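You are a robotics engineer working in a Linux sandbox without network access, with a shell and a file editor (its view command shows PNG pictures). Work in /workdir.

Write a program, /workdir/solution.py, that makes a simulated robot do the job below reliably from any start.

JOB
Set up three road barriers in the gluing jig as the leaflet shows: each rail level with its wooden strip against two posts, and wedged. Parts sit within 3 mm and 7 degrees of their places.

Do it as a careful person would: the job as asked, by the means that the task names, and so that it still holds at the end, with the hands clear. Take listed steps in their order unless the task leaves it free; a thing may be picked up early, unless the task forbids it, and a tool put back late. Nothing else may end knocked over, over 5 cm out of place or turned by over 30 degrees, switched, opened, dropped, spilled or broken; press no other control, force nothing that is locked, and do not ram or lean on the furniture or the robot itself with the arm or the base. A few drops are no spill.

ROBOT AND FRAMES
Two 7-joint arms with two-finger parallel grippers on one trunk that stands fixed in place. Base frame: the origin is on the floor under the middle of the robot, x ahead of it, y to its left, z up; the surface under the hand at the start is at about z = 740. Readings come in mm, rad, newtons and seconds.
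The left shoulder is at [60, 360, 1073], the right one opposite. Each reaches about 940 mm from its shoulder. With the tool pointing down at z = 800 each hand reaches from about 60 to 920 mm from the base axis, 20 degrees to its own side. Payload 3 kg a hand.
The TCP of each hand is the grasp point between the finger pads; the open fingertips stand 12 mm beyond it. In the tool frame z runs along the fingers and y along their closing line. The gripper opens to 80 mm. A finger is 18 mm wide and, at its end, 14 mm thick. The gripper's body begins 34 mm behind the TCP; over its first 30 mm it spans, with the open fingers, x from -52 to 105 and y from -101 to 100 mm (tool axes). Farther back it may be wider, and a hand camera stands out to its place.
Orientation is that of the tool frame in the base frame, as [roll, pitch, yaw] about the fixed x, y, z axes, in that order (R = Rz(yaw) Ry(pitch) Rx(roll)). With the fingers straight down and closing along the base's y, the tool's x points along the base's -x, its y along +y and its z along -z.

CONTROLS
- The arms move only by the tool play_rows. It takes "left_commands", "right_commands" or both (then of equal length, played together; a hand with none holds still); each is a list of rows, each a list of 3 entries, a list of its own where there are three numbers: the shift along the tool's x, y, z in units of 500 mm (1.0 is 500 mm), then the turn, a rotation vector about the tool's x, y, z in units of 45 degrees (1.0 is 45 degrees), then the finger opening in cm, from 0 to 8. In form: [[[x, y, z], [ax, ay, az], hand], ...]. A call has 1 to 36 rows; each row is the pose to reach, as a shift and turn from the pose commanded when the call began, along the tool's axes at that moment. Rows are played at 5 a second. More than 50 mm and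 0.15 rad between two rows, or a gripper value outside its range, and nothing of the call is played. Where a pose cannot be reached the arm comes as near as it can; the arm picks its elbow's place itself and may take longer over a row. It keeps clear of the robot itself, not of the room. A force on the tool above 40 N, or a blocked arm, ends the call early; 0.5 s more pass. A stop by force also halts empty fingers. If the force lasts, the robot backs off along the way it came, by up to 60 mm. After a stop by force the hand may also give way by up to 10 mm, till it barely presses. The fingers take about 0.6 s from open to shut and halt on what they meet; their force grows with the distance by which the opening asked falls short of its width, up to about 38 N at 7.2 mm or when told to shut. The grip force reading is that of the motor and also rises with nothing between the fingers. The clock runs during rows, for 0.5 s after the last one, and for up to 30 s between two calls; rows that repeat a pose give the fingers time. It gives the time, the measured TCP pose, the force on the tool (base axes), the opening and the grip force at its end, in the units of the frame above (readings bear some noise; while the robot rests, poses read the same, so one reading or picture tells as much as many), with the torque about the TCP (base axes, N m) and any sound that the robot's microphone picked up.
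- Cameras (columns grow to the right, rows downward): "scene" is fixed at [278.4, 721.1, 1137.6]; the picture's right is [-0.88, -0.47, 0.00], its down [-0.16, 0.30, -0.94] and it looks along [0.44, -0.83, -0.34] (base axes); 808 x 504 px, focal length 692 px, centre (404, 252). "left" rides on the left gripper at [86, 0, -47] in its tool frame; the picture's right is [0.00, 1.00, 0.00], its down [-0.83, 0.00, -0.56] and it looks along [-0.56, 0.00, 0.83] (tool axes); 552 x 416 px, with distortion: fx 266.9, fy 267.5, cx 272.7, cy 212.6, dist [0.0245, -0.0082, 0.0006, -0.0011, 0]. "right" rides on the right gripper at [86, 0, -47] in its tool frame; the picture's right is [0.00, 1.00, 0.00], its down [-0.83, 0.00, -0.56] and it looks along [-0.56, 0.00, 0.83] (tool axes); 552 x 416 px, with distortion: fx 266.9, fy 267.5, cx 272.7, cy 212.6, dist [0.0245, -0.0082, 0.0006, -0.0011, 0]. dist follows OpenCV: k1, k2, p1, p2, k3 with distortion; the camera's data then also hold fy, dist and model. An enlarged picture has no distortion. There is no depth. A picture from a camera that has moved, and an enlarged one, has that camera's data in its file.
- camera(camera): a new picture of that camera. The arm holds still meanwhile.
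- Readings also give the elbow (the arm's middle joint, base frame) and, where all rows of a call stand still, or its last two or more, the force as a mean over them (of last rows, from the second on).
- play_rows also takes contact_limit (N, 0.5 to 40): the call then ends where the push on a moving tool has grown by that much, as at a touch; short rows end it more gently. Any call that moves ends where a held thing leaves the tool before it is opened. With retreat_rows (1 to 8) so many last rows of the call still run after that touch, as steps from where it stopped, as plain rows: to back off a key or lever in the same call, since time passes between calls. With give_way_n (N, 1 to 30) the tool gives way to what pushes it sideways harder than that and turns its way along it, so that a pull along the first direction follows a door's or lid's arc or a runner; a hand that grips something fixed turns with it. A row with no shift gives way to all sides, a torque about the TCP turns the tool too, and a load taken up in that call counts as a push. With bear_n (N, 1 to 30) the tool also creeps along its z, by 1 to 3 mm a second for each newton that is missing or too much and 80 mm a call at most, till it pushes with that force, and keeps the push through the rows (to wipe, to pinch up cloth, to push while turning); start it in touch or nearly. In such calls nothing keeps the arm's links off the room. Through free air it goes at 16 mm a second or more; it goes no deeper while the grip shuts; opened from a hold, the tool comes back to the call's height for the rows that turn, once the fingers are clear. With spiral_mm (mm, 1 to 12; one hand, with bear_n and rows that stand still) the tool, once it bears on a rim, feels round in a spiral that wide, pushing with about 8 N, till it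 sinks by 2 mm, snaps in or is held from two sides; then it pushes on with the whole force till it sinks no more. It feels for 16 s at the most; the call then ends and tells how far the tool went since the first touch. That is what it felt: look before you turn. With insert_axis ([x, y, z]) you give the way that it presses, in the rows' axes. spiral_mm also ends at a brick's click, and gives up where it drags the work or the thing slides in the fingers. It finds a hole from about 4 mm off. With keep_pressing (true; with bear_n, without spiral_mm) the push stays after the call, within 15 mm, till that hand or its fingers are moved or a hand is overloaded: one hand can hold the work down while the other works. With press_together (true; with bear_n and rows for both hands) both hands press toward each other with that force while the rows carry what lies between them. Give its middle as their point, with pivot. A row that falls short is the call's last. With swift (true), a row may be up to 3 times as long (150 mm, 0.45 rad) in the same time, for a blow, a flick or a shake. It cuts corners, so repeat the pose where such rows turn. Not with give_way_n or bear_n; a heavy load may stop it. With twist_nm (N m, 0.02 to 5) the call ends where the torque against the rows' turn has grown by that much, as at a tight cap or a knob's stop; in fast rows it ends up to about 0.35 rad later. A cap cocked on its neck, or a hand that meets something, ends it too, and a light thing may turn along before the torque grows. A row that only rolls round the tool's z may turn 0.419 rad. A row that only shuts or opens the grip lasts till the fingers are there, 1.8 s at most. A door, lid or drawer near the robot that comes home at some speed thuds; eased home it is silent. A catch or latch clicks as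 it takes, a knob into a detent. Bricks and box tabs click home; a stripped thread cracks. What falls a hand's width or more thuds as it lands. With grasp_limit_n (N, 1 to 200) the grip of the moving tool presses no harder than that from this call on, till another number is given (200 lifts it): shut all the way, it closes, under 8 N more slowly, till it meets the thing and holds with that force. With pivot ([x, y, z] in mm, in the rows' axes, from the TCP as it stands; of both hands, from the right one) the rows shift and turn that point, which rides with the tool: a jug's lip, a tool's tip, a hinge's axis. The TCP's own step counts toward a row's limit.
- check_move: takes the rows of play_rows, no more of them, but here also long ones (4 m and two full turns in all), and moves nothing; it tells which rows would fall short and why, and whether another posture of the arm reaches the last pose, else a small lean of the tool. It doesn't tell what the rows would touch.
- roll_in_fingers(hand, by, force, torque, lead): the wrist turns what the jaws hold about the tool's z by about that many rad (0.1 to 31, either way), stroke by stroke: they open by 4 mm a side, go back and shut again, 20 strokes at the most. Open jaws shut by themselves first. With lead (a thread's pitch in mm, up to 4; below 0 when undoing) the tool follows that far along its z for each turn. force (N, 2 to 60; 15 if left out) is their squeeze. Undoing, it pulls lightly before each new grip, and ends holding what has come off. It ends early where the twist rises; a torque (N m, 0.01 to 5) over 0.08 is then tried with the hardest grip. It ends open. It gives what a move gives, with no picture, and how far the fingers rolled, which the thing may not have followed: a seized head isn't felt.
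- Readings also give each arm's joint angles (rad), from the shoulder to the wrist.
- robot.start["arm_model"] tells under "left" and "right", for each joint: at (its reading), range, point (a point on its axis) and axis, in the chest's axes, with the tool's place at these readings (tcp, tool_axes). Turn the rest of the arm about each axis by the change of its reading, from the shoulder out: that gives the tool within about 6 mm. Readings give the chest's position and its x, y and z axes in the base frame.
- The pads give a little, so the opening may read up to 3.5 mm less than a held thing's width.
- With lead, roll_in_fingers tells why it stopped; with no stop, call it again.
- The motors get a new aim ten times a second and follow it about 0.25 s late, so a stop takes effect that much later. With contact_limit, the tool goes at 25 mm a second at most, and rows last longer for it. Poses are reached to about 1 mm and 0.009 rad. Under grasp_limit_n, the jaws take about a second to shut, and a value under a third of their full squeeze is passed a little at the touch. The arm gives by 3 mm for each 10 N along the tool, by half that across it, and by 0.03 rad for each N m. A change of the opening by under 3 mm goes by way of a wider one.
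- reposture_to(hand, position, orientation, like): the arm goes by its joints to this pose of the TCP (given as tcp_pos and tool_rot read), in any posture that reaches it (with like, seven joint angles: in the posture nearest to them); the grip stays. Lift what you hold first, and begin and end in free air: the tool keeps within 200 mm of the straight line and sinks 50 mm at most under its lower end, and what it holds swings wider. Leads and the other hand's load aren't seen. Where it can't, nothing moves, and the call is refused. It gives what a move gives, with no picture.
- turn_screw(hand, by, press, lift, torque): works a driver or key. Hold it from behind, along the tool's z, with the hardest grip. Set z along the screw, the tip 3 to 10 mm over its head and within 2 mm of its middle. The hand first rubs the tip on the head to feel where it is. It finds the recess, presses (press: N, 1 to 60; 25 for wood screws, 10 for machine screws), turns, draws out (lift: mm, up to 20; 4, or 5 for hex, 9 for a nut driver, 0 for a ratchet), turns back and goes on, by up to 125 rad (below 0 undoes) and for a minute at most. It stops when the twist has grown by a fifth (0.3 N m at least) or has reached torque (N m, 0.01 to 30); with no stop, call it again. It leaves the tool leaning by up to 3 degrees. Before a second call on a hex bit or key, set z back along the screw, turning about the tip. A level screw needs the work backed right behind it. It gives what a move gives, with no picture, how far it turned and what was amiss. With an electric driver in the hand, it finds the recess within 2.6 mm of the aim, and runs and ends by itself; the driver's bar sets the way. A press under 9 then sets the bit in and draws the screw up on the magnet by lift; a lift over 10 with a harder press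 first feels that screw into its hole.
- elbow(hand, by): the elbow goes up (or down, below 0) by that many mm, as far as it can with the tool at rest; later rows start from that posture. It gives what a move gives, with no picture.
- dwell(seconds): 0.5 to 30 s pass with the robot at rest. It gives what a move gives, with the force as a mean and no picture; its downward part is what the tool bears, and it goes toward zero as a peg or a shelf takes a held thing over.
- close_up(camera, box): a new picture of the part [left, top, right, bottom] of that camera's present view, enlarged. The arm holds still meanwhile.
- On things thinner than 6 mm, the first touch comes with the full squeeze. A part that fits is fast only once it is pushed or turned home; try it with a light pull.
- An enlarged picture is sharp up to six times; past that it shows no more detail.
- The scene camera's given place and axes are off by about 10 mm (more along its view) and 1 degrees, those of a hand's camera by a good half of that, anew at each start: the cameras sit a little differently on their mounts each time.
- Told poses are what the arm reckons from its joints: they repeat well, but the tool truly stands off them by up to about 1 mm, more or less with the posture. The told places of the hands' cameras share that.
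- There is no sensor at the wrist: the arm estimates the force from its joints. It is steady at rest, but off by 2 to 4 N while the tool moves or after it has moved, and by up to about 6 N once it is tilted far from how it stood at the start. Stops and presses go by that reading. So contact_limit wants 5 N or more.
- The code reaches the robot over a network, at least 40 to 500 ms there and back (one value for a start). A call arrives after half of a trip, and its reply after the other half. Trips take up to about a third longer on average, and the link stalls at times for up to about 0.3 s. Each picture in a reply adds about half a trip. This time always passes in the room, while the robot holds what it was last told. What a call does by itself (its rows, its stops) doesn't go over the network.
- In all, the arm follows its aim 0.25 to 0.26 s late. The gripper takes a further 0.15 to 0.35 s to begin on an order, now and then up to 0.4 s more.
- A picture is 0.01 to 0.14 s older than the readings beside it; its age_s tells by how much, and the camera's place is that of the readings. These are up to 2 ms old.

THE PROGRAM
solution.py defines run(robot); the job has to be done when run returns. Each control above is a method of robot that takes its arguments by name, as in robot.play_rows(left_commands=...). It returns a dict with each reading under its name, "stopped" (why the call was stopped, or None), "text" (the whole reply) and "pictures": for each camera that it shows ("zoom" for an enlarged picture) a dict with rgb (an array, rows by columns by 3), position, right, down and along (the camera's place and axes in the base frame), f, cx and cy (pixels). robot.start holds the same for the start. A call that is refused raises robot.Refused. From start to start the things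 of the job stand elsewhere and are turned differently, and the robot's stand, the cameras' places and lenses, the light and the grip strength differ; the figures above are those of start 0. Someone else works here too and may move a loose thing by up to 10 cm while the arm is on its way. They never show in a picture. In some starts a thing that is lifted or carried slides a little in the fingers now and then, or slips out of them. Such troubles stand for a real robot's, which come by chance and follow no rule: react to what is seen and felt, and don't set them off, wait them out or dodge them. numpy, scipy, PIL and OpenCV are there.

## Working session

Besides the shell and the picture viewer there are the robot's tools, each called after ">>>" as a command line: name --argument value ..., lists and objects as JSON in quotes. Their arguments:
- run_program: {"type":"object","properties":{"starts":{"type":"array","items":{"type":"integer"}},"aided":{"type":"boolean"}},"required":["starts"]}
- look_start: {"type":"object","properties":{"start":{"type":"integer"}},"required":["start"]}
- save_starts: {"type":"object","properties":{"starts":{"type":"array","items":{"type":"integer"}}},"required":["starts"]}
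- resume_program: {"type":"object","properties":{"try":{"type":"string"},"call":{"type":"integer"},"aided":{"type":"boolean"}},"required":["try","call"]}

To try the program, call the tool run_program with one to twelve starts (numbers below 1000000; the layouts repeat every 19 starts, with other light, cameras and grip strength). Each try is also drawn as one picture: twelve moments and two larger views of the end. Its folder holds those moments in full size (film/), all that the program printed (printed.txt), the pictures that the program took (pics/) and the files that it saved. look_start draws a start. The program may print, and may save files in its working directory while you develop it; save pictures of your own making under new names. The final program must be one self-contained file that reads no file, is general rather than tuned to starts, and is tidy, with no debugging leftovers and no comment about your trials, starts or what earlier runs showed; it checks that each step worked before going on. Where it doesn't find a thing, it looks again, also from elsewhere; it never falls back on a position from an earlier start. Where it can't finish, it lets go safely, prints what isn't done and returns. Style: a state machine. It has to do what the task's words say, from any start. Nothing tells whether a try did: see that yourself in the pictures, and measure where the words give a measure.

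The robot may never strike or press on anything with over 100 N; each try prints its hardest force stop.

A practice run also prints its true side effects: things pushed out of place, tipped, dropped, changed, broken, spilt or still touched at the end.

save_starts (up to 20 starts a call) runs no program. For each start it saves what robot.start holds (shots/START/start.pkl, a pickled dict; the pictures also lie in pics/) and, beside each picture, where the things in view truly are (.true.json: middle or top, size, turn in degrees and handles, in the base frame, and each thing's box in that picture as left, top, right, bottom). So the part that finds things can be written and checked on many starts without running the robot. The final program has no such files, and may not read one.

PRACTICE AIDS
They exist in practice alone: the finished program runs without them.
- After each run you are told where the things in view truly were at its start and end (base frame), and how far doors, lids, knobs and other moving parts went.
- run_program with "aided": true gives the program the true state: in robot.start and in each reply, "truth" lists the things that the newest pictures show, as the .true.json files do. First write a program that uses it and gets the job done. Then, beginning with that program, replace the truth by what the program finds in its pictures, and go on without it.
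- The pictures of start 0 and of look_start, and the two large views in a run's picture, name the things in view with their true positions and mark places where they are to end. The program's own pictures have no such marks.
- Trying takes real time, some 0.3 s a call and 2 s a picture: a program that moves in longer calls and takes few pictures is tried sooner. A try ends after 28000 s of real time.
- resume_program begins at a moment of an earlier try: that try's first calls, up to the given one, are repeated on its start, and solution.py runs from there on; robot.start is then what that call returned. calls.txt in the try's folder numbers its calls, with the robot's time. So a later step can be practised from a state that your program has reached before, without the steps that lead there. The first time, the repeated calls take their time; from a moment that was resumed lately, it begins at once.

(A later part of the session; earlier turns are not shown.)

```bash
cd /workdir; cat src/f_bench.py; cat src/e_rig.py
```

```text
# ---------------------------------------------------------------- what is known of the bench

NEEDED = {"post": 6, "rail": 3, "wedge": 3}
SURE, LIKELY = 0.68, 0.5
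UPRIGHT = np.eye(3)
LYING = {"post": [about(EY, 103.5), about(EX, 112)],
         "rail": [about(EY, 90), about(EY, -90)],
         "wedge": [about(EY, 90), about(EY, -84), about(EX, 90), about(EX, -90)]}


def tilt(frame):
    return np.degrees(np.arccos(np.clip(frame[2, 2], -1, 1)))


def leaning(angles, directions):
    return [about(about(EZ, direction) @ EX, angle) for angle in angles for direction in directions]


def unclear(part, merit):
    """Whether one view leaves a doubt; it shows which way round a wedge is only if that stands upright."""
    return merit < SURE or part.kind == "wedge" and tilt(part.frame) > 3


class Bench:
    """The fixtures, the parts and the cloths, as last seen."""

    def __init__(self):
        self.table, self.wall = 740.0, -560.0
        self.fixtures, self.parts, self.cloth = {}, [], np.zeros((0, 3))
        self.cloth_give, self.failures = 6.0, []

    @property
    def jig(self):
        return self.fixtures["jig"]

    def things(self, *without):
        return [thing for thing in list(self.fixtures.values()) + self.parts if thing not in without]

    def goal(self, place):
        return self.jig.frame @ PLACES[place][1]

    def place_of(self, part):
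        """The place in the jig in which a part sits well, if any."""
        return next((place for place, (kind, _) in enumerate(PLACES)
                     if kind == part.kind and sits_at(part, self.goal(place))), None)

    def loose(self):
        return [part for part in self.parts if self.place_of(part) is None]

    def empty_places(self):
        return sorted(set(range(len(PLACES))) - {self.place_of(part) for part in self.parts})

    def missing(self):
        known = [part.kind for part in self.parts if not part.doubtful]
        return [kind for kind, count in NEEDED.items() if known.count(kind) < count]

    def covering(self, place):
        """The parts in the jig that have to come out before a place can be filled, the topmost last."""
        kind, frame = PLACES[place]
        seated = {self.place_of(part): part for part in self.parts}
        return [seated[later] for later in range(place, len(PLACES))
                if later in seated and PLACES[later][0] != kind and abs(PLACES[later][1][0, 3] - frame[0, 3]) < 55]

    def slide(self, fixture, frame):
        """Notes that a fixture has moved over the table, with the parts that it bears."""
        frame = pose(about(EZ, heading(frame[:, 0])), (*frame[:2, 3], fixture.frame[2, 3]))
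        for part in self.parts:
            if (np.abs(carry(inverse(fixture.frame), part.middle)) < fixture.shape.high)[:2].all():
                part.frame, part.views = frame @ inverse(fixture.frame) @ part.frame, []
        fixture.frame = frame

    def floor(self, points):
        """The points brought down to the table or board under them."""
        points = np.array(points, float)
        points[:, 2] = self.table
        for name, top in (("post board", BOARD_TOP), ("rail board", BOARD_TOP), ("jig", JIG_TOP)):
            if name in self.fixtures:
                board = self.fixtures[name]
                over = (np.abs(carry(inverse(board.frame), points)) < board.shape.high)[:, :2].all(1)
                points[over, 2] = self.table + top
        return points

    def seats(self, kind):
        """The poses that holders give to a part of this kind."""
        frames = [self.goal(place) for place in range(len(PLACES)) if PLACES[place][0] == kind]
        for name, held, frame in HOLDERS:
            if held == kind and name in self.fixtures:
                frames.append(self.fixtures[name].frame @ frame)
        if kind == "rail":
            frames += [frame @ pose(about(EZ, 180)) for frame in frames]
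        return [Thing(kind, frame) for frame in frames]

    def has_room_for(self, thing, without=None):
        """Whether a thing could truly be there: on the bench, and not inside another."""
        skin = thing.skin[::3]
        return -4 < thing.bottom - self.table < 75 and not any(
            (other.gaps(skin) < (0.5 if other.kind in NEEDED or other.kind == "sample" else -2.5)).mean() > 0.25
            for other in self.things(without)
            if np.linalg.norm(other.middle - thing.middle) < other.shape.radius + thing.shape.radius)

    def find_fixture(self, name, views, centre, reach, angles, slack):
        """Searches the level of a point, around it, for a fixture; gives the best match and its merit."""
        guesses, spots = [], grid(centre, (*reach, 0), slack * 1.5)
        for rough in sweep(name, views, yaws([UPRIGHT], angles), spots, slack, True, 3):
            spots = grid(np.r_[rough.middle[:2], centre[2]], (slack * 2, slack * 2, 0), slack / 2)
            guesses += sweep(name, views, yaws([rough.frame[:3, :3]], range(-6, 7, 2)), spots, slack / 2, True, 1)
        for guess in guesses:
            guess.frame[2, 3] = centre[2]
        return best_fit(guesses, views, (slack, 3, 1.5), FLAT, self.things(self.fixtures.get(name)))

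    def track(self, view):
        """Finds anew each fixture that a view should show and does not."""
        for name, thing in self.fixtures.items():
            if view.open_to(thing.skin[::40]).mean() > 0.75 and view.scale(thing.middle) > 0.55:
                merit = best_fit([thing], [view], (2, 1.5), FLAT, self.things(thing))[1]
                if merit < 0.45:
                    angles = heading(thing.frame[:, 0]) + np.arange(-36, 37, 6)
                    centre = np.r_[thing.middle[:2], thing.frame[2, 3]]
                    found, new_merit = self.find_fixture(name, [view], centre, (130, 130), angles, 5)
                    if new_merit > max(0.45, merit + 0.15):
                        self.slide(thing, found.frame)

    def find_wall(self, views):
        """Finds the foot of the wall at the bench's right end; till then it is taken to stand by the shoulder."""
        ys = np.arange(self.jig.middle[1] - 470, -1000, -2.0)
        ground = np.dstack(np.meshgrid(self.jig.middle[0] + np.arange(-250, 250, 5.0), ys, [self.table]))
        shares = np.zeros(len(ys) - 6)
        for view in views:
            tone = view.read(view.tone, ground).mean(2)
            clear = view.open_to(ground[6:].reshape(-1, 3)).reshape(len(shares), -1)
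            shares = np.maximum(shares, (clear * ramp(tone[6:] - tone[:-6], 6, 16)).sum(1) / (clear.sum(1) + 20))
        if shares.max() > 0.45:
            self.wall = ys[shares.argmax()]

    def map_cloth(self, views):
        """Finds the top of the cloths: within their outline in all views, the height at which the views agree best."""
        ground = np.dstack(np.meshgrid(np.arange(300, 1100, 2.5), np.arange(-720, 720, 2.5), [self.table]))
        ballots = []
        for view in views:
            cloth = cv2.morphologyEx((view.colours["cloth"] > 127).astype(np.uint8), cv2.MORPH_OPEN, np.ones((3, 3)))
            cloth = cv2.dilate(cv2.morphologyEx(cloth, cv2.MORPH_CLOSE, np.ones((11, 11))), np.ones((3, 3)))
            ballot = np.where(cloth > 0, 1, np.where(view.outline(self.parts) > 0, 0, -2)).astype(np.float32)
            ballot[view.outline(view.blockers, 8) > 0] = ballot[[0, -1]] = ballot[:, [0, -1]] = 0
            ballots.append(ballot)
        heights, standing, agreement = np.arange(5, 150, 5), True, []
        for height in heights:
            votes = [view.read(ballot, ground + height * EZ) for view, ballot in zip(views, ballots)]
            standing = standing & (sum(votes) >= 2)
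            shades = []
            for view, vote in zip(views, votes):
                shade = view.read(view.tone, ground + height * EZ).sum(2)
                shade = (shade - cv2.blur(shade, (7, 7))) * (vote != 0)
                shades.append(shade / np.sqrt(cv2.blur(shade ** 2, (7, 7)) + 16))
            pairs = cv2.GaussianBlur(sum(shades) ** 2 - sum(shade ** 2 for shade in shades), (0, 0), 4)
            agreement.append(np.where(standing, pairs, -np.inf))
        ground[..., 2] += cv2.medianBlur(heights[np.argmax(agreement, axis=0)].astype(np.uint8), 7)
        covered = cv2.morphologyEx(np.isfinite(agreement[0]).astype(np.uint8), cv2.MORPH_OPEN, np.ones((7, 7)))
        self.cloth = ground[::2, ::2][covered[::2, ::2] > 0]

    def blobs(self, view, colour):
        """Patches of a colour that nothing known accounts for, each as points on the bench, largest first."""
        alike_in_colour = {colour, "paper"} | ({"red"} if colour == "dark" else set())
        known = [thing for thing in self.things() if alike_in_colour & set(thing.shape.materials)]
        cloth = cv2.morphologyEx((view.colours["cloth"] > 127).astype(np.uint8), cv2.MORPH_OPEN, np.ones((7, 7)))
        taken = view.outline(known, 3) | view.outline(view.blockers, 6) | cv2.dilate(cloth, np.ones((5, 5)))
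        mask = ((view.colours[colour] > 190) & (taken == 0)).astype(np.uint8)
        count, labels = cv2.connectedComponents(cv2.dilate(mask, np.ones((5, 5))))
        found = []
        for label in range(1, count):
            points = view.ground(np.argwhere((labels == label) & (mask > 0))[:, ::-1],
                                 self.table + (28 if colour == "red" else 12))
            middle = points.mean(0)
            area = len(points) / view.scale(middle) ** 2
            if 60 < area < 9000 and 260 < middle[0] < 980 and abs(middle[1]) < 680:
                found.append((area, points))
        return [points for _, points in sorted(found, key=lambda pair: -pair[0])]

    def recognise(self, kind, views, patch, without=None, thorough=False):
        """The part of this kind that best explains a patch, and its merit; likely poses are tried first."""
        others, centre = self.things(without), patch.mean(0)
        if kind == "rail":
            run = heading(np.linalg.eigh(np.cov(patch[:, :2].T))[1][:, 1])
            axes = about(EZ, run).T
            spare = np.clip((230 - np.ptp(patch @ axes[0])) / 2, 25, 90)
            spots = grid(centre, (spare, 22, 0), 2.0, axes)
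            angles = [run + side + nudge for side in (-90, 90) for nudge in (-3, -1.5, 0, 1.5, 3)]
            rounds = [yaws([UPRIGHT] + LYING[kind], angles),
                      yaws([about(EY, roll) for roll in (-65, -35, 35, 65)], angles)]
        else:
            spots = grid(centre, (36, 36, 0), 3.0)
            angles = range(0, 360, 12)
            upright = yaws([UPRIGHT], angles[:15] if kind == "post" else angles)
            rounds = [upright, yaws(LYING[kind], angles), yaws(leaning((14,), range(0, 360, 60)), angles)]
            if thorough:
                rounds.append(yaws(leaning(range(35, 180, 24), range(0, 360, 30)), angles[::2]))
        spots, best = self.floor(spots), (None, 0.0)
        for turns in [None] + rounds:
            if turns is None:
                guesses = [seat for seat in self.seats(kind) if seat.gaps(patch[::5]).min() < 15]
            else:
                guesses = sweep(kind, views, turns, spots, 1.8, True, 5)
            for guess in guesses:
                found = self.refit(guess, views, (1.5, 1, 0.6) if turns is None else (4, 2, 1, 0.6), others)
                if found[1] > best[1] and self.has_room_for(found[0], without):
                    best = found
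            if best[1] > SURE:
                break
        return self.either_way(best, views, others)

    def update(self, part, view):
        """Brings a known part up to date by a new view, or forgets it; tells whether it is still there."""
        others, views = self.things(part), [view]
        if judge(part, views, others)[1] < 0.3:
            return True
        seen, merit = best_fit([part], views, (3, 1.5, 0.8), SLIDING, others)
        one_view_will_do = part.kind == "post"
        if one_view_will_do or not part.settled or merit < 0.4 or miss(part.kind, seen.frame, part.frame)[0] > 3:
            seen, merit = self.refit(part, views, (3, 1.5, 0.8), others)
            if merit < SURE:
                seen, merit = better((seen, merit), self.recognise(part.kind, views, part.skin, part))
            if merit < LIKELY - 0.1:
                self.parts.remove(part)
                return False
            if part.views and not one_view_will_do and miss(part.kind, seen.frame, part.frame)[0] < 15:
                more = part.views[-2:] + views
                both = self.either_way(better(*(self.refit(guess, more, (3, 1.5, 0.8), others)
                                                for guess in (part, seen))), more, others)[0]
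                placed, placed_merit = best_fit([both], views, (1.5, 0.8), SLIDING, others)
                if placed_merit > merit - 0.15:
                    seen, views = placed, more
            changed = part.doubtful or max(miss(part.kind, seen.frame, part.frame)) > 6
            part.doubtful = changed and unclear(seen, merit)
            part.views = views
        part.frame = seen.frame
        return True

    def find_in(self, seat, views, others):
        """The part that the views show in or on a seat, and its merit; a close call goes to the seat."""
        seated, merit = best_fit([seat], views, (1.5, 1, 0.6), SLIDING, others)
        guesses = [seat] + [seat.at(seat.frame @ perch) for perch in PERCHES[seat.kind] if merit > 0.1]
        return better((seated, merit + 0.06), best_fit(guesses, views, (2, 1, 0.6), STEADY / 10, others))

    def refit(self, guess, views, reaches, others):
        """Fits a part freely and, where it nearly rests flat, resting flat; gives the better with its merit."""
        free, merit = best_fit([guess], views, reaches, FREE, others)
        found = [(free, merit - 0.08)]
        ups = [twin[2, :3] for rest in [UPRIGHT] + LYING[guess.kind] for twin in alike(guess.kind, pose(rest))]
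        up = max((free.frame[:3, :3] @ up for up in ups), key=lambda up: up[2])
        if up[2] > (0.8 if guess.kind == "rail" else 0.98):
            flat = free.at(turned(free.frame, spin(unit(cross(up, EZ)) * np.arccos(min(up[2], 1))), free.middle))
            ray, seats = flat.middle - views[-1].eye, self.seats(guess.kind)
            on_edge = guess.kind == "rail" and abs(flat.frame[2, 2]) > 0.5
            levels = {round(seat.bottom - self.table, 1) for seat in seats} | {0.0, BOARD_TOP, JIG_TOP}
            for level in levels:
                drop = flat.bottom - self.table - level
                low = flat.at(shift(*ray * drop / max(-ray[2], 10)) @ flat.frame)
                seated = any(np.linalg.norm((seat.middle - low.middle) * (1, 1, 5)) < 5 for seat in seats)
                borne = abs(self.floor([low.middle])[0, 2] - low.bottom) < 1 and not on_edge
                if abs(drop) < 14 and (seated or borne):
                    low, low_merit = best_fit([low], views, (1.5, 0.8), FLAT, others)
                    if seated or not any((other.gaps(low.skin[::7]) < -2).mean() > 0.02 for other in others):
                        found.append((low, low_merit + 0.04))
        return better(*found)

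    def either_way(self, found, views, others):
        """A wedge looks much the same after half a turn about its length; gives the better of the two."""
        part = found[0]
        if part is None or part.kind != "wedge":
            return found
        return better(found, self.refit(part.at(part.frame @ WEDGE_FLIP), views, (2, 1, 0.6), others))


class Rig:
    """The robot's controls and cameras, in terms of poses."""

    CAMERA = pose(np.array([[0, -0.8269, -0.56235], [1, 0, 0], [0, -0.56235, 0.8269]]), (85.65, 0, -47.75))

    def __init__(self, robot, bench):
        self.robot, self.bench, self.readings = robot, bench, dict(robot.start)
        chest = np.array(robot.start["chest position"])
        self.chains = {hand: Chain(robot.start["arm_model"][hand], chest, SIDE[hand]) for hand in HANDS}
        self.aims = {hand: self.reading(hand) for hand in HANDS}
        self.sureness = {hand: 1 for hand in HANDS}
        self.openings = {hand: OPEN for hand in HANDS}
        self.mounts = {hand: np.eye(4) for hand in HANDS}
        self.casts, self.lenses = {}, {}

    def reading(self, hand):
        return pose(Rotation.from_euler("xyz", self.readings[hand + "_tool_rot"]).as_matrix(),
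                    self.readings[hand + "_tcp_pos"])

    def width(self, hand):
        return self.readings[hand + "_grip_width"]

    def force(self, hand):
        return np.array(self.readings[hand + "_force"])

    def fingers(self, hand, tool):
        return [Thing("finger", tool @ pose(about(EZ, turn)) @ shift(y=self.width(hand) / 2), FINGER)
                for turn in (0, 180)]

    def gripper(self, hand):
        return [Thing("gripper", self.aims[hand], GRIPPER)] + self.fingers(hand, self.aims[hand])

    def _learn(self, hand, tool, weight):
        """Draws the record of the commanded pose toward a reading, unless the tool is being pushed."""
        if np.linalg.norm(self.force(hand)) < 4.5:
            self.sureness[hand] = min(self.sureness[hand] + weight, 6)
            error, share = inverse(self.aims[hand]) @ tool, weight / self.sureness[hand]
            self.aims[hand] = self.aims[hand] @ pose(spin(share * rotvec(error[:3, :3])), share * error[:3, 3])

    def _send(self, hand, path, **options):
        steps = [inverse(self.aims[hand]) @ goal for goal in path]
        rows = [[(step[:3, 3] / 500).tolist(), (np.degrees(rotvec(step[:3, :3])) / 45).tolist(),
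                 float(self.openings[hand]) / 10] for step in steps]
        try:
            self.readings.update(self.robot.play_rows(**{hand + "_commands": rows}, **options))
        except self.robot.Refused as refusal:
            raise Trouble(f"a move was refused: {refusal}")

    def _elbow_room(self, hand):
        return self.readings[hand + "_elbow"][1] - self.bench.wall - ELBOW_RADIUS

    def _safe_count(self, hand, path):
        """How many of these poses can be played before the elbow might reach the wall; a near one is raised first."""
        if self._elbow_room(hand) < 50:
            with suppress(self.robot.Refused):
                self.readings.update(self.robot.elbow(hand=hand, by=150))
        wrists = np.array([carry(tool, -330 * EZ) for tool in [self.aims[hand]] + path[:20]])
        travel = np.linalg.norm((wrists[1:] - wrists[0]) * (1, 1, 0.3), axis=1)
        return max((np.maximum.accumulate(travel) < self._elbow_room(hand) - 10).sum(), 1)

    def play(self, hand, path, **options):
        """Plays a list of poses; tells whether the robot stopped before the end."""
        while path:
            count = self._safe_count(hand, path)
            poses, path = [self.aims[hand]] + path[:count], path[count:]
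            self._send(hand, poses[1:], **options)
            tool = self.reading(hand)
            if self.readings["stopped"]:
                way = [a @ pose(spin(share * rotvec(a[:3, :3].T @ b[:3, :3])), share * (inverse(a) @ b)[:3, 3])
                       for a, b in zip(poses, poses[1:]) for share in np.linspace(0, 1, 40)]
                nearest = min(way, key=lambda frame: sum(apart(frame, tool)))
                self.aims[hand], self.sureness[hand] = nearest if max(apart(nearest, tool)) < 3 else tool, 1
                return True
            shortfall = max(apart(poses[-1], tool)) - 0.45 * np.linalg.norm(self.force(hand))
            self.aims[hand] = poses[-1]
            if shortfall > 3:
                self.aims[hand], self.sureness[hand] = tool, 0
            self._learn(hand, tool, 1)
            if shortfall > 9:
                raise Trouble(f"the {hand} arm fell short of its aim")
        return False

    def line(self, hand, goal, step=25.0):
        return self.chains[hand].between(self.aims[hand], goal, step)

    def move(self, hand, path):
        if self.play(hand, path + path[-1:]):
            raise Trouble(f"the {hand} arm was stopped: {self.readings['stopped']}")

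    def feel(self, hand, goals, limit):
        """Goes slowly by way of these poses; tells whether it touched something."""
        legs = zip([self.aims[hand]] + goals, goals)
        path = [frame for leg in legs for frame in self.chains[hand].between(*leg, 10.0, 3.0)]
        return self.play(hand, path, contact_limit=limit)

    def grip(self, hand, opening):
        self.openings[hand] = min(opening, OPEN)
        self._send(hand, [self.aims[hand]] * 4)

    def shut(self, hand):
        """Closes the fingers softly, then squeezes with their full force."""
        self.openings[hand] = 0
        for limit in (7, 200):
            self._send(hand, [self.aims[hand]] * 4, grasp_limit_n=limit)

    def _view(self, hand, picture):
        tool = camera_pose(picture) @ inverse(self.CAMERA)
        self._learn(hand, tool, 1.5)
        view = View(picture, hand, self.mounts[hand], self.casts[hand],
                    self.fingers(hand, tool) + self.gripper(OTHER[hand]))
        view.tool = tool
        return view

    def look(self, hand):
        picture = self.robot.camera(camera=hand)["pictures"][hand]
        if hand not in self.casts:
            self.casts[hand] = colour_cast(np.asarray(picture["rgb"], np.uint8))
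        view = self._view(hand, picture)
        self.lenses[hand] = view.f, view.centre, view.size
        return view

    def zoom(self, hand, points, margin=10.0):
        """An enlarged picture of these points, with a margin in mm."""
        f, centre, size = self.lenses[hand]
        seen = carry(inverse(self.aims[hand] @ self.CAMERA @ self.mounts[hand]), points)
        depth = np.maximum(seen[:, 2:], 10)
        low = np.clip((centre + f * (seen[:, :2] - margin) / depth).min(0), 0, size)
        high = np.clip((centre + f * (seen[:, :2] + margin) / depth).max(0), 0, size)
        half = size / 2 * max(((high - low) / size).max(), 1 / 6)
        middle = np.clip((low + high) / 2, half, size - half)
        box = np.r_[middle - half, middle + half].round().tolist()
        return self._view(hand, self.robot.close_up(camera=hand, box=box)["pictures"]["zoom"])

    def twisted(self, hand):
        """Whether the arm has wandered from the posture with its elbow straight up."""
        return not -0.35 < self.readings[hand + "_joint angles"][2] < 0.7

    def untwist(self, hand):
        """Brings the arm back to that posture; the hand has to be in free air."""
        tool = self.aims[hand]
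        joints, reached = self.chains[hand].solve(tool)
        if reached[0]:
            with suppress(self.robot.Refused):
                self.readings.update(self.robot.reposture_to(
                    hand=hand, position=tool[:3, 3].tolist(), like=joints[0].tolist(),
                    orientation=Rotation.from_matrix(tool[:3, :3]).as_euler("xyz").tolist()))
                self.aims[hand], self.sureness[hand] = self.reading(hand), 1


def camera_station(eye, yaw, pitch):
    """The tool pose that puts the hand camera at a place, looking pitch degrees ahead of straight down."""
    rot = about(EZ, yaw) @ about(EY, 34.2 - pitch) @ DOWN
    return pose(rot, np.asarray(eye, float) - rot @ Rig.CAMERA[:3, 3])


def camera_aimed(target, distance, yaw, pitch):
    return camera_station(target + distance * about(EZ, yaw) @ about(EY, -pitch) @ EZ, yaw, pitch)


def solve_mounts(sightings, jig):
    """The cameras' true mounts and the jig's pose that agree best with all pictures of jaws and jig."""
    terms = []
    for view, thing in sightings:
        points, normals, weights = measure(thing, view, 0.8)
        errors = ((carry(thing.frame, points) - view.eye) * normals).sum(1)
        weights = weights / (1 + (errors / 0.25) ** 2)
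        weights = np.sqrt(weights / max(weights.sum(), 30)) * (4 if thing.kind == "jaws" else 1)
        terms.append((view, thing.kind, points, normals @ view.frame[:3, :3] * weights[:, None]))

    def unpack(values):
        mounts = {hand: pose(spin(six[3:] / 300), six[:3]) for hand, six in zip(HANDS, values[:12].reshape(2, 6))}
        return mounts, jig.frame @ pose(spin(EZ * values[15] / 100), values[12:15])

    def errors(values):
        mounts, frame = unpack(values)
        return np.concatenate([0.02 * values] + [
            (carry(inverse(view.told @ mounts[view.hand]) @ (frame if kind == "jig" else view.tool), points)
             * normals).sum(1) for view, kind, points, normals in terms])

    return unpack(least_squares(errors, np.zeros(16)).x)
```

```bash
cd /workdir; cat src/c_vision.py; grep -n '^def \|^class \|    def ' src/a_geom.py; cat dev/replay.py
```

```text
# ---------------------------------------------------------------- pictures

COLOURS = ("red", "blue", "dark", "wood", "paper")

# How stiffly a fit is tied to its first pose: three shifts, then three turns.
FREE = np.diag([0.02, 0.02, 0.02, 5.0, 5.0, 5.0])
FLAT = np.diag([0.02, 0.02, 1e5, 1e9, 1e9, 5.0])
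SLIDING = np.diag([0.4, 0.4, 400, 3e7, 3e7, 3e3])
STEADY = np.diag([0.4, 0.4, 0.4, 3e4, 3e4, 3e4])
UNTURNED = np.diag([0.02, 0.02, 0.02, 1e9, 1e9, 1e9])


def ramp(values, zero, one):
    return np.clip((values - zero) / (one - zero), 0, 1)


def camera_pose(picture):
    u, _, v = np.linalg.svd(np.array([picture["right"], picture["down"], picture["along"]]).T)
    return pose(u @ v, picture["position"])


def colour_cast(rgb):
    """The tint of the grey bench in a picture."""
    pixels = cv2.blur(rgb, (5, 5))[::4, ::4].reshape(-1, 3) + 1.0
    tints = (pixels / pixels.mean(1, keepdims=True))[pixels.mean(1) > 60]
    cast = np.ones(3)
    for width in (0.25, 0.1, 0.05):
        near = np.abs(tints - cast).max(1) < width
        cast = np.median(tints[near], axis=0) if near.any() else cast
    return cast


class View:
    """An undistorted picture with its camera's pose and the parts of the robot that were in the way."""

    def __init__(self, picture, hand, mount, cast, blockers):
        self.hand, self.cast, self.blockers = hand, cast, blockers
        self.rgb, self.f = np.asarray(picture["rgb"], np.uint8), float(picture["f"])
        self.centre = np.array([picture["cx"], picture["cy"]]) - 0.5
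        if "dist" in picture:
            plain, lens = (np.array([[self.f, 0, self.centre[0]], [0, f, self.centre[1]], [0, 0, 1]])
                           for f in (self.f, picture["fy"]))
            maps = cv2.initUndistortRectifyMap(lens, np.array(picture["dist"], float), None, plain,
                                               self.rgb.shape[1::-1], cv2.CV_32FC1)
            self.rgb = cv2.remap(self.rgb, *maps, cv2.INTER_LINEAR, borderMode=cv2.BORDER_REPLICATE)
        self.size = np.array(self.rgb.shape[1::-1])
        self.told = camera_pose(picture)
        self.frame = self.told @ mount
        self.tone = cv2.GaussianBlur(16 * np.sqrt(self.rgb + np.float32(8)), (0, 0), 0.8)
        self._colours, self._layers = None, {}

    @property
    def eye(self):
        return self.frame[:3, 3]

    def without_blockers(self):
        self.blockers = []
        return self

    def project(self, points):
        seen = (points - self.eye) @ self.frame[:3, :3]
        return self.centre + self.f * seen[..., :2] / np.maximum(seen[..., 2:], 1e-3)

    def scale(self, points):
        """Pixels for each mm at these points."""
        return self.f / np.maximum((points - self.eye) @ self.frame[:3, 2], 20.0)

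    def covers(self, pixels, border=3):
        return ((pixels > border) & (pixels < self.size - 1 - border)).all(-1)

    def ground(self, pixels, height):
        """Where the rays through these pixels come down to a height."""
        flat = (np.asarray(pixels, float) - self.centre) / self.f
        rays = flat @ self.frame[:3, :2].T + self.frame[:3, 2]
        return self.eye + rays * (height - self.eye[2]) / np.minimum(rays[..., 2:], -0.05)

    def read(self, image, points):
        """The image's values at a two-dimensional array of points of the room."""
        return cv2.remap(image, self.project(points).astype(np.float32), None, cv2.INTER_LINEAR,
                         borderMode=cv2.BORDER_REPLICATE)

    def open_to(self, points, others=()):
        """Which points lie in the picture with nothing known in front of them."""
        clear = self.covers(self.project(points))
        for things, grow in ((self.blockers, 0.8), (others, -0.4)):
            for thing in things:
                if clear.any():
                    clear[clear] = ~thing.hides(points[clear], self.eye, grow)
        return clear

    @property
    def colours(self):
        """For each material, how much each pixel looks like it, from 0 to 255."""
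        if self._colours is None:
            r, g, b = cv2.split(cv2.GaussianBlur(self.rgb / self.cast.astype(np.float32), (0, 0), 0.8))
            light, warmth = np.percentile(g[::4, ::4], 70), (r - b) / (r + b + 40)
            redness, yellowness = (r - g) / (r + g + 30), (g - b) / (np.abs(r - b) + 10)
            greenness = ramp((g - np.maximum(r, b)) / (g + 30), 0.04, 0.1)
            masks = {
                "red": ramp(redness, 0.18, 0.3) * ramp(redness - yellowness, 0.1, 0.18),
                "blue": ramp(warmth, -0.17, -0.27),
                "dark": ramp(r / light, 0.58, 0.3) * ramp(np.abs(warmth), 0.34, 0.22) * (1 - greenness),
                "wood": ramp(warmth, 0.08, 0.13) * ramp(redness, 0.3, 0.22) * ramp(redness, -0.02, 0.0),
                "paper": ramp(g / light, 0.85, 1.1) * ramp(warmth, 0.0, 0.02) * ramp(warmth, 0.13, 0.09),
                "cloth": np.maximum(greenness, ramp(redness, 0.17, 0.24) * ramp(redness - yellowness, 0.16, 0.1)),
            }
            self._colours = {name: (255 * mask).astype(np.uint8) for name, mask in masks.items()}
        return self._colours

    def layers(self, shrink):
        """A smaller stack of images: edges in eight directions, then the materials' colours."""
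        if shrink not in self._layers:
            size = tuple(int(n) for n in np.round(self.size / shrink))
            tone = cv2.resize(self.tone, size, interpolation=cv2.INTER_AREA)
            dx, dy = (cv2.Sobel(tone, -1, *order, scale=0.125) for order in ((1, 0), (0, 1)))
            cos, sin = (dx * dx - dy * dy).sum(2), 2 * (dx * dy).sum(2)
            power = np.hypot(cos, sin) + 1e-6
            edges = [np.maximum((cos * np.cos(angle) + sin * np.sin(angle)) / power, 0) ** 3 * power / (power + 50)
                     for angle in np.arange(8, dtype=np.float32) * np.float32(np.pi / 4)]
            edges = [cv2.blur(cv2.dilate(edge, np.ones((3, 3))), (3, 3)) for edge in edges]
            colours = [cv2.resize(self.colours[name], size, interpolation=cv2.INTER_AREA) / np.float32(255)
                       for name in COLOURS]
            stack = np.array(edges + colours, np.float32)
            stack[:, cv2.resize(self.outline(self.blockers), size) > 0] = 0.25
            stack[:, [0, -1]] = stack[:, :, [0, -1]] = 0.25
            self._layers = {shrink: stack}
        return self._layers[shrink]

    def outline(self, things, grow=1):
        """A mask of the pixels that these things cover."""
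        mask = np.zeros(self.rgb.shape[:2], np.uint8)
        for thing in things:
            for solid in thing.shape.solids:
                corners = carry(thing.frame, solid.corners)
                if ((corners - self.eye) @ self.frame[:3, 2]).min() > 5:
                    cv2.fillConvexPoly(mask, cv2.convexHull(self.project(corners).round().astype(np.int32)), 1)
        return cv2.dilate(mask, np.ones((2 * grow + 1, 2 * grow + 1), np.uint8))


class Edges:
    """The points on a thing's edges that face a camera, and the material that shows to either side."""

    def __init__(self, thing, view, gap, most=10000):
        shape, eye = thing.shape, carry(inverse(thing.frame), view.eye)
        chosen = np.argsort(np.arange(len(shape.points)) * 0.618034 % 1)[:most]
        points, along = shape.points[chosen], shape.along[chosen]
        across = cross(along, unit(points - eye))
        facing = (np.linalg.norm(across, axis=1) > 0.25) & ~shape.hides(points, eye)
        points, along, across = points[facing], along[facing], unit(across[facing])
        self.sides = np.stack([shape.shows(points + way * gap * across, eye) for way in (-1, 1)], axis=1)
        self.points = carry(thing.frame, points)
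        self.along, self.across = along @ thing.frame[:3, :3].T, across @ thing.frame[:3, :3].T
        self.view, self.gap = view, gap
        self.colours = [name for name in COLOURS if name in shape.materials]

    def keep(self, chosen):
        self.points, self.along, self.across, self.sides = (
            values[chosen] for values in (self.points, self.along, self.across, self.sides))

    @property
    def probes(self):
        return self.points[:, None] + self.gap * np.array([[-1], [1]]) * self.across[:, None]

    @property
    def weights(self):
        """Outlines count fully, creases less, and those of the rail's rounded faces hardly."""
        creases = np.where(np.isin(self.sides[:, 0], ("blue", "brown")), 0.08, 0.4)
        return np.where(self.sides[:, 0] != self.sides[:, 1], 1.0, creases)

    def search(self, reach):
        """How far across each edge the picture's best matching edge lies, in mm, and its strength."""
        view, pixel = self.view, 1 / self.view.scale(self.points)[:, None]
        half = int(max(3, reach / np.median(pixel)))
        steps = np.arange(-half - 2, half + 3)
        lines = self.points[:, None] + (steps * pixel)[..., None] * self.across[:, None]
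        tone = sum(view.read(view.tone, lines + (way * pixel * self.along)[:, None]) for way in (-2, 0, 2)) / 3
        slope = np.linalg.norm(tone[:, 2:] - tone[:, :-2], axis=2) / 2
        before, here, after = slope[:, :-2], slope[:, 1:-1], slope[:, 2:]
        merit = (here >= before) * (here > after) * here / (here + 8) * np.exp(-(steps[2:-2] / half) ** 2)
        for name in self.colours:
            way = np.diff((self.sides == name).astype(int), axis=1)
            share = view.read(view.colours[name], lines) / 255
            merit = merit * np.where(way != 0, 0.3 + np.maximum(way * (share[:, 4:] - share[:, :-4]), -0.25), 1)
        best = np.arange(len(merit)), merit.argmax(1)
        nudge = (before[best] - after[best]) / np.minimum(2 * (before[best] - 2 * here[best] + after[best]), -1e-6)
        return (steps[2:-2][best[1]] + np.clip(nudge, -0.5, 0.5)) * pixel[:, 0], here[best] * (merit[best] > 0)


def measure(thing, view, reach, others=()):
    """Edge points in the thing's frame, the normals of the planes in which the camera sees them, and weights."""
    edges = Edges(thing, view, 1.2 / view.scale(thing.middle))
    edges.keep(view.open_to(edges.points, others))
    if len(edges.points) < 5:
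        return np.zeros((0, 3)), np.zeros((0, 3)), np.zeros(0)
    offsets, strengths = edges.search(reach)
    normals = unit(cross(edges.along, edges.points + offsets[:, None] * edges.across - view.eye))
    return carry(inverse(thing.frame), edges.points), normals, edges.weights * ramp(strengths, 2.0, 6.0)


def fit(thing, views, reaches, hold=FREE, others=()):
    """The thing, moved so that its edges lie on those in the views; hold ties it to its present pose."""
    first, frame = thing, thing.frame
    for reach in reaches:
        parts = []
        for view in views:
            points, normals, weights = measure(thing.at(frame), view, reach, others)
            blur = np.hypot(0.12, 0.45 / view.scale(carry(frame, points)))
            parts.append((points, normals, normals @ view.eye, weights * (0.2 / blur) ** 2, blur))
        points, normals, offsets, weights, blur = (np.concatenate(values) for values in zip(*parts))
        for width in (1.0, 0.5, 0.25, 0.15):
            placed, middle = carry(frame, points), carry(frame, thing.shape.middle)
            errors = (placed * normals).sum(1) - offsets
            trust = weights / (1 + (errors / np.maximum(width * reach, blur)) ** 2)
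            slopes = np.hstack([normals, cross(placed - middle, normals)])
            gone = np.r_[middle - first.middle, rotvec(frame[:3, :3] @ first.frame[:3, :3].T)]
            step = np.linalg.solve((slopes.T * trust) @ slopes + hold + 10 * FREE,
                                   -(slopes.T * trust) @ errors - hold @ gone)
            frame = shift(*step[:3]) @ turned(frame, spin(step[3:]), middle)
    return thing.at(frame)


def judge(thing, views, others=()):
    """How well the views bear a thing out (0 to 1), and the largest share of it that one of them shows."""
    merits, shares = [], []
    for view in views:
        pixel = 1 / view.scale(thing.middle)
        edges = Edges(thing, view, max(0.6, 1.5 * pixel))
        clear = view.open_to(edges.points, others)
        if clear.sum() < 10:
            continue
        edges.keep(clear)
        offsets, strengths = edges.search(1.2)
        found = ramp(strengths, 1.5, 4.0) * np.exp(-(offsets / (0.35 + pixel)) ** 2)
        looks = np.concatenate([view.read(view.colours[name], edges.probes)[edges.sides == name] / 255
                                for name in edges.colours] + [[0.5]])
        merits.append(np.average(found, weights=edges.weights) * ramp(looks.mean(), 0.05, 0.65))
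        shares.append(clear.mean())
    return (np.average(merits, weights=shares), max(shares)) if shares else (0.0, 0.0)


def sweep(kind, views, turns, spots, slack, resting=False, count=4):
    """Tries a shape in every turn with its middle at (or, resting, above) every spot; gives the best matches."""
    shape, found = SHAPES[kind], []
    centre = spots.mean(0)
    for turn in turns:
        lift = -EZ * ((shape.corners - shape.middle) @ turn[2]).min() * resting
        thing, merit = Thing(kind, pose(turn, centre + lift - turn @ shape.middle)), 0
        for view in views:
            stack = view.layers(max(1.0, round(2 * slack * float(view.scale(centre)) / 1.5) / 2))
            edges = Edges(thing, view, slack, 220)
            run = view.project(edges.points + 0.1 * edges.along) - view.project(edges.points)
            layers = [np.round(np.arctan2(run[:, 0], -run[:, 1]) / (np.pi / 8)).astype(int) % 8]
            points, weights = [edges.points], [edges.weights / max(edges.weights.sum(), 1)]
            own = max(np.isin(edges.sides, edges.colours).sum(), 1)
            for name in edges.colours:
                inside = (edges.sides == name).ravel()
                points.append(edges.probes.reshape(-1, 3))
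                layers.append(np.full(len(inside), 8 + COLOURS.index(name)))
                weights.append(np.where(inside, 1, -0.5 * inside.sum() / max((~inside).sum(), 1)) / own)
            merit = merit + read_layers(view, stack, np.vstack(points), np.concatenate(layers),
                                        spots - centre) @ np.concatenate(weights).astype(np.float32)
        found.append((merit.max(), thing.at(shift(*spots[merit.argmax()] - centre) @ thing.frame)))
    return [thing for _, thing in sorted(found, key=lambda pair: -pair[0])[:count]]


def read_layers(view, stack, points, layers, moves):
    """For each move of the points, what each point's own layer holds where the point is seen."""
    size = np.array(stack.shape[:0:-1])
    zoom = size / view.size
    lens = np.vstack([np.c_[np.diag(view.f * zoom), (view.centre + 0.5) * zoom], EZ]) @ view.frame[:3, :3].T
    own, moved_by = (lens @ (points - view.eye).T).astype(np.float32), (lens @ moves.T).astype(np.float32)
    seen = own[:, None] + moved_by[:, :, None]
    depth = np.maximum(seen[2], 1)
    column, row = (np.clip(seen[k] / depth, 0, size[k] - 1).astype(np.int32) for k in (0, 1))
    return stack.ravel()[(layers.astype(np.int32) * np.int32(size[1]) + row) * np.int32(size[0]) + column]


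def grid(centre, reach, step, axes=np.eye(3)):
    """Spots around a centre, as far as the reach along each axis."""
    return centre + block(*(step * np.arange(-(r // step), r // step + 1) for r in reach)) @ axes


def yaws(rests, angles):
    return [about(EZ, angle) @ rest for rest in rests for angle in angles]


def better(*findings):
    return max(findings, key=lambda finding: finding[1])


def end_shift(rail, views, others):
    """How far a rail has to go along its length to end where its colours end."""
    tips = rail.shape.skin[np.abs(rail.shape.skin[:, 1]) > 65][::3]
    probes = np.vstack([tips, tips + 40 * np.sign(tips) * EY])
    shifts = np.arange(-38.0, 39)
    merits = -0.15 * np.abs(shifts)
    for view in views:
        points = probes[view.open_to(carry(rail.frame, probes), others)]
        if len(points):
            eye = carry(inverse(rail.frame), view.eye)
            shown = np.array([rail.shape.shows(points - y * EY, eye - y * EY) for y in shifts])
            for name, weight in (("blue", 1.0), ("dark", 0.5)):
                own = view.outline([thing for thing in others if name in thing.shape.materials]) == 0
                votes = own * (view.colours[name] / np.float32(255) - np.float32(0.4))
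                merits += weight * (shown == name) @ view.read(votes, carry(rail.frame, points)[None])[0]
    return shifts[merits.argmax()]


def best_fit(guesses, views, reaches, hold=FREE, others=()):
    """Fits each guess; gives the best result and its merit."""
    fitted = [fit(guess, views, reaches, hold, others) for guess in guesses]
    best, merit = better(*((thing, judge(thing, views, others)[0]) for thing in fitted))
    slid = end_shift(best, views, others) if best.kind == "rail" and merit > 0.3 else 0
    if abs(slid) > 1:
        other = fit(best.at(best.frame @ shift(y=slid)), views, (2, 1, 0.6), hold, others)
        other_merit = judge(other, views, others)[0]
        if other_merit > merit - 0.06:
            return other, other_merit
    return best, merit


23:def pose(rot=None, at=(0, 0, 0)):
31:def shift(x=0.0, y=0.0, z=0.0):
35:def spin(vector):
40:def about(axis, degrees):
44:def rotvec(rot):
48:def inverse(frame):
52:def carry(frame, points):
56:def unit(vector):
60:def cross(a, b):
64:def apart(a, b):
70:def heading(vector):
74:def turned(frame, rot, centre):
81:def block(xs, ys, zs):
85:def prism(profile, axis, ends):
90:class Solid:
93:    def __init__(self, corners, material):
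99:    def edges(self):
103:    def skin(self, step):
121:class Shape:
124:    def __init__(self, pieces, step, skin_step=3.0, most=60):
138:    def gaps(self, points):
143:    def _sample_edges(self, step, most):
169:    def _spans(self, points, eye, grow):
179:    def hides(self, points, eye, grow=-0.04):
184:    def shows(self, points, eye):
"""replay a recorded run: exec this, then job=replay('runs/xxx', upto=N); hooks log to /tmp/replay.txt"""
exec(open('/workdir/dev/lib.py').read())
STOP_AT=''
exec(compile(open('/workdir/dev/wrap.py').read(),'/workdir/dev/wrap.py','exec'))
def load(d):
    f=open(d+'/rec.pkl','rb'); start=pickle.load(f); calls=[]
    try:
        while 1: calls.append(pickle.load(f))
    except Exception: pass
    return start,calls
def decode(o): return dict(o,pictures={c:dict(p,rgb=cv2.imdecode(p['rgb'],-1)) for c,p in o['pictures'].items()})
class Replay:
    class Refused(Exception): pass
    def __init__(s,d,upto): s.start,s.calls=load(d); s.upto=min(upto,len(s.calls)); _G.n=0; _G.truth=s.start.get('truth',[])
    def __getattr__(s,name):
        def call(**k):
            if _G.n>=s.upto: raise _Stop
            n,k0,o=s.calls[_G.n]
            if n!=name: print('diverged at',_G.n,n,name); raise _Stop
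            _G.n+=1; _G.truth=o.get('truth',_G.truth)
            return decode(o)
        return call
def replay(d,upto=99999,out='/tmp/replay.txt'):
    _G.f=open(out,'w'); _G.t0=time.time(); job=_G.job=Job(Replay(d,upto))
    try: job.run()
    except _Stop: pass
    return job
import copy
def save(job,name):
    r=job.rig.robot; job.rig.robot=None; pickle.dump(job,open(f'/tmp/{name}.job','wb')); job.rig.robot=r
def restore(name): return pickle.load(open(f'/tmp/{name}.job','rb'))
def crop(v,im,P,half=70):
    c=v.project(np.array(P,float)).round().astype(int); h2=half*3//4
    c=np.clip(c,(half,h2),v.size-(half,h2)); return cv2.resize(im[c[1]-h2:c[1]+h2,c[0]-half:c[0]+half],(552,416),interpolation=cv2.INTER_CUBIC)
def plan_map(job,things=(),size=1.0):
    """top view: cloth heights and things"""
    b=job.bench; W,H=1400,900; im=np.full((H,W,3),255,np.uint8)
    def uv(p): return np.stack([700-p[...,1],1150-p[...,0]],-1).round().astype(int)
    c=b.cloth[np.argsort(b.cloth[:,2])]
    for p in c:
        col=cv2.applyColorMap(np.uint8([[(p[2]-b.table)/170*255]]),cv2.COLORMAP_JET)[0,0][::-1].tolist(); u=uv(p)
        cv2.rectangle(im,tuple(u-4),tuple(u+3),col,-1)
    for t in b.things()+list(things):
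        u=uv(carry(t.frame,t.shape.points if len(t.shape.points)>150 else t.shape.skin)); u=u[(u>=0).all(1)&(u<(W,H)).all(1)]; im[u[:,1],u[:,0]]=0
    return im
FITS=[]
_bf2=best_fit
def best_fit(guesses,views,reaches,hold=FREE,others=()):
    r=_bf(guesses,views,reaches,hold,others); who=sys._getframe(1).f_code.co_name
    if who!='refit':
        FITS.append((_G.n,who,guesses[0].at(guesses[0].frame),list(views),[o.at(o.frame) for o in others],r[0].at(r[0].frame),r[1])); _log('    ',who,'%.2f'%r[1],_desc(r[0]))
    return r
def keep_fits(name,ns):
    F=[f for f in FITS if f[0] in ns]
    for f in F:
        for v in f[3]: v._layers={}
    pickle.dump(F,open(f'/tmp/{name}.fits','wb'))
def get_fits(name):
    F=pickle.load(open(f'/tmp/{name}.fits','rb'))
    for f in F:
        for t in [f[2],f[5]]+f[4]: t.shape=SHAPES[t.kind]
        for v in f[3]: v._colours=None
    return F
def quiet():
    global best_fit
    best_fit=_bf; _G.f=open('/tmp/quiet.txt','w')
_CASES[0]=False
_SH=dict(SHAPES,finger=FINGER,gripper=GRIPPER)
def ut(p): return Thing(p[0],p[1].copy(),_SH[p[0]])
def uv(d):
    v=View.__new__(View); v.__dict__.update(d); v.rgb=cv2.imdecode(d['rgb'],-1); v.blockers=[ut(p) for p in d['blockers']]; v.frame=v.frame.copy()
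    v.tone=cv2.GaussianBlur(16*np.sqrt(v.rgb+np.float32(8)),(0,0),0.8); v._colours,v._layers=None,{}
    return v
def cases(what,pat='*'):
    for p in sorted(glob.glob(f'/workdir/runs/{pat}/cases.pkl')):
        f=open(p,'rb')
        while 1:
            try: c=pickle.load(f)
            except Exception: break
            if c['what']==what: c['run']=p.split('/')[-2].replace('start',''); yield c
def bench_of(c):
    b=Bench(); b.table=c['table']
    for t in map(ut,c['things']):
        if t.kind in NEEDED: b.parts.append(t)
        else: b.fixtures[t.kind]=t
    _G.truth=c['truth']; return b
def true_of(c,t):
    L=[u for u in c['truth'] if _KINDS.get(u['name'])==t.kind]
    return min(L,key=lambda u:np.linalg.norm(u['centre']-t.middle)) if L else dict(centre=[0,0,0],tilt=0,yaw=0)
```

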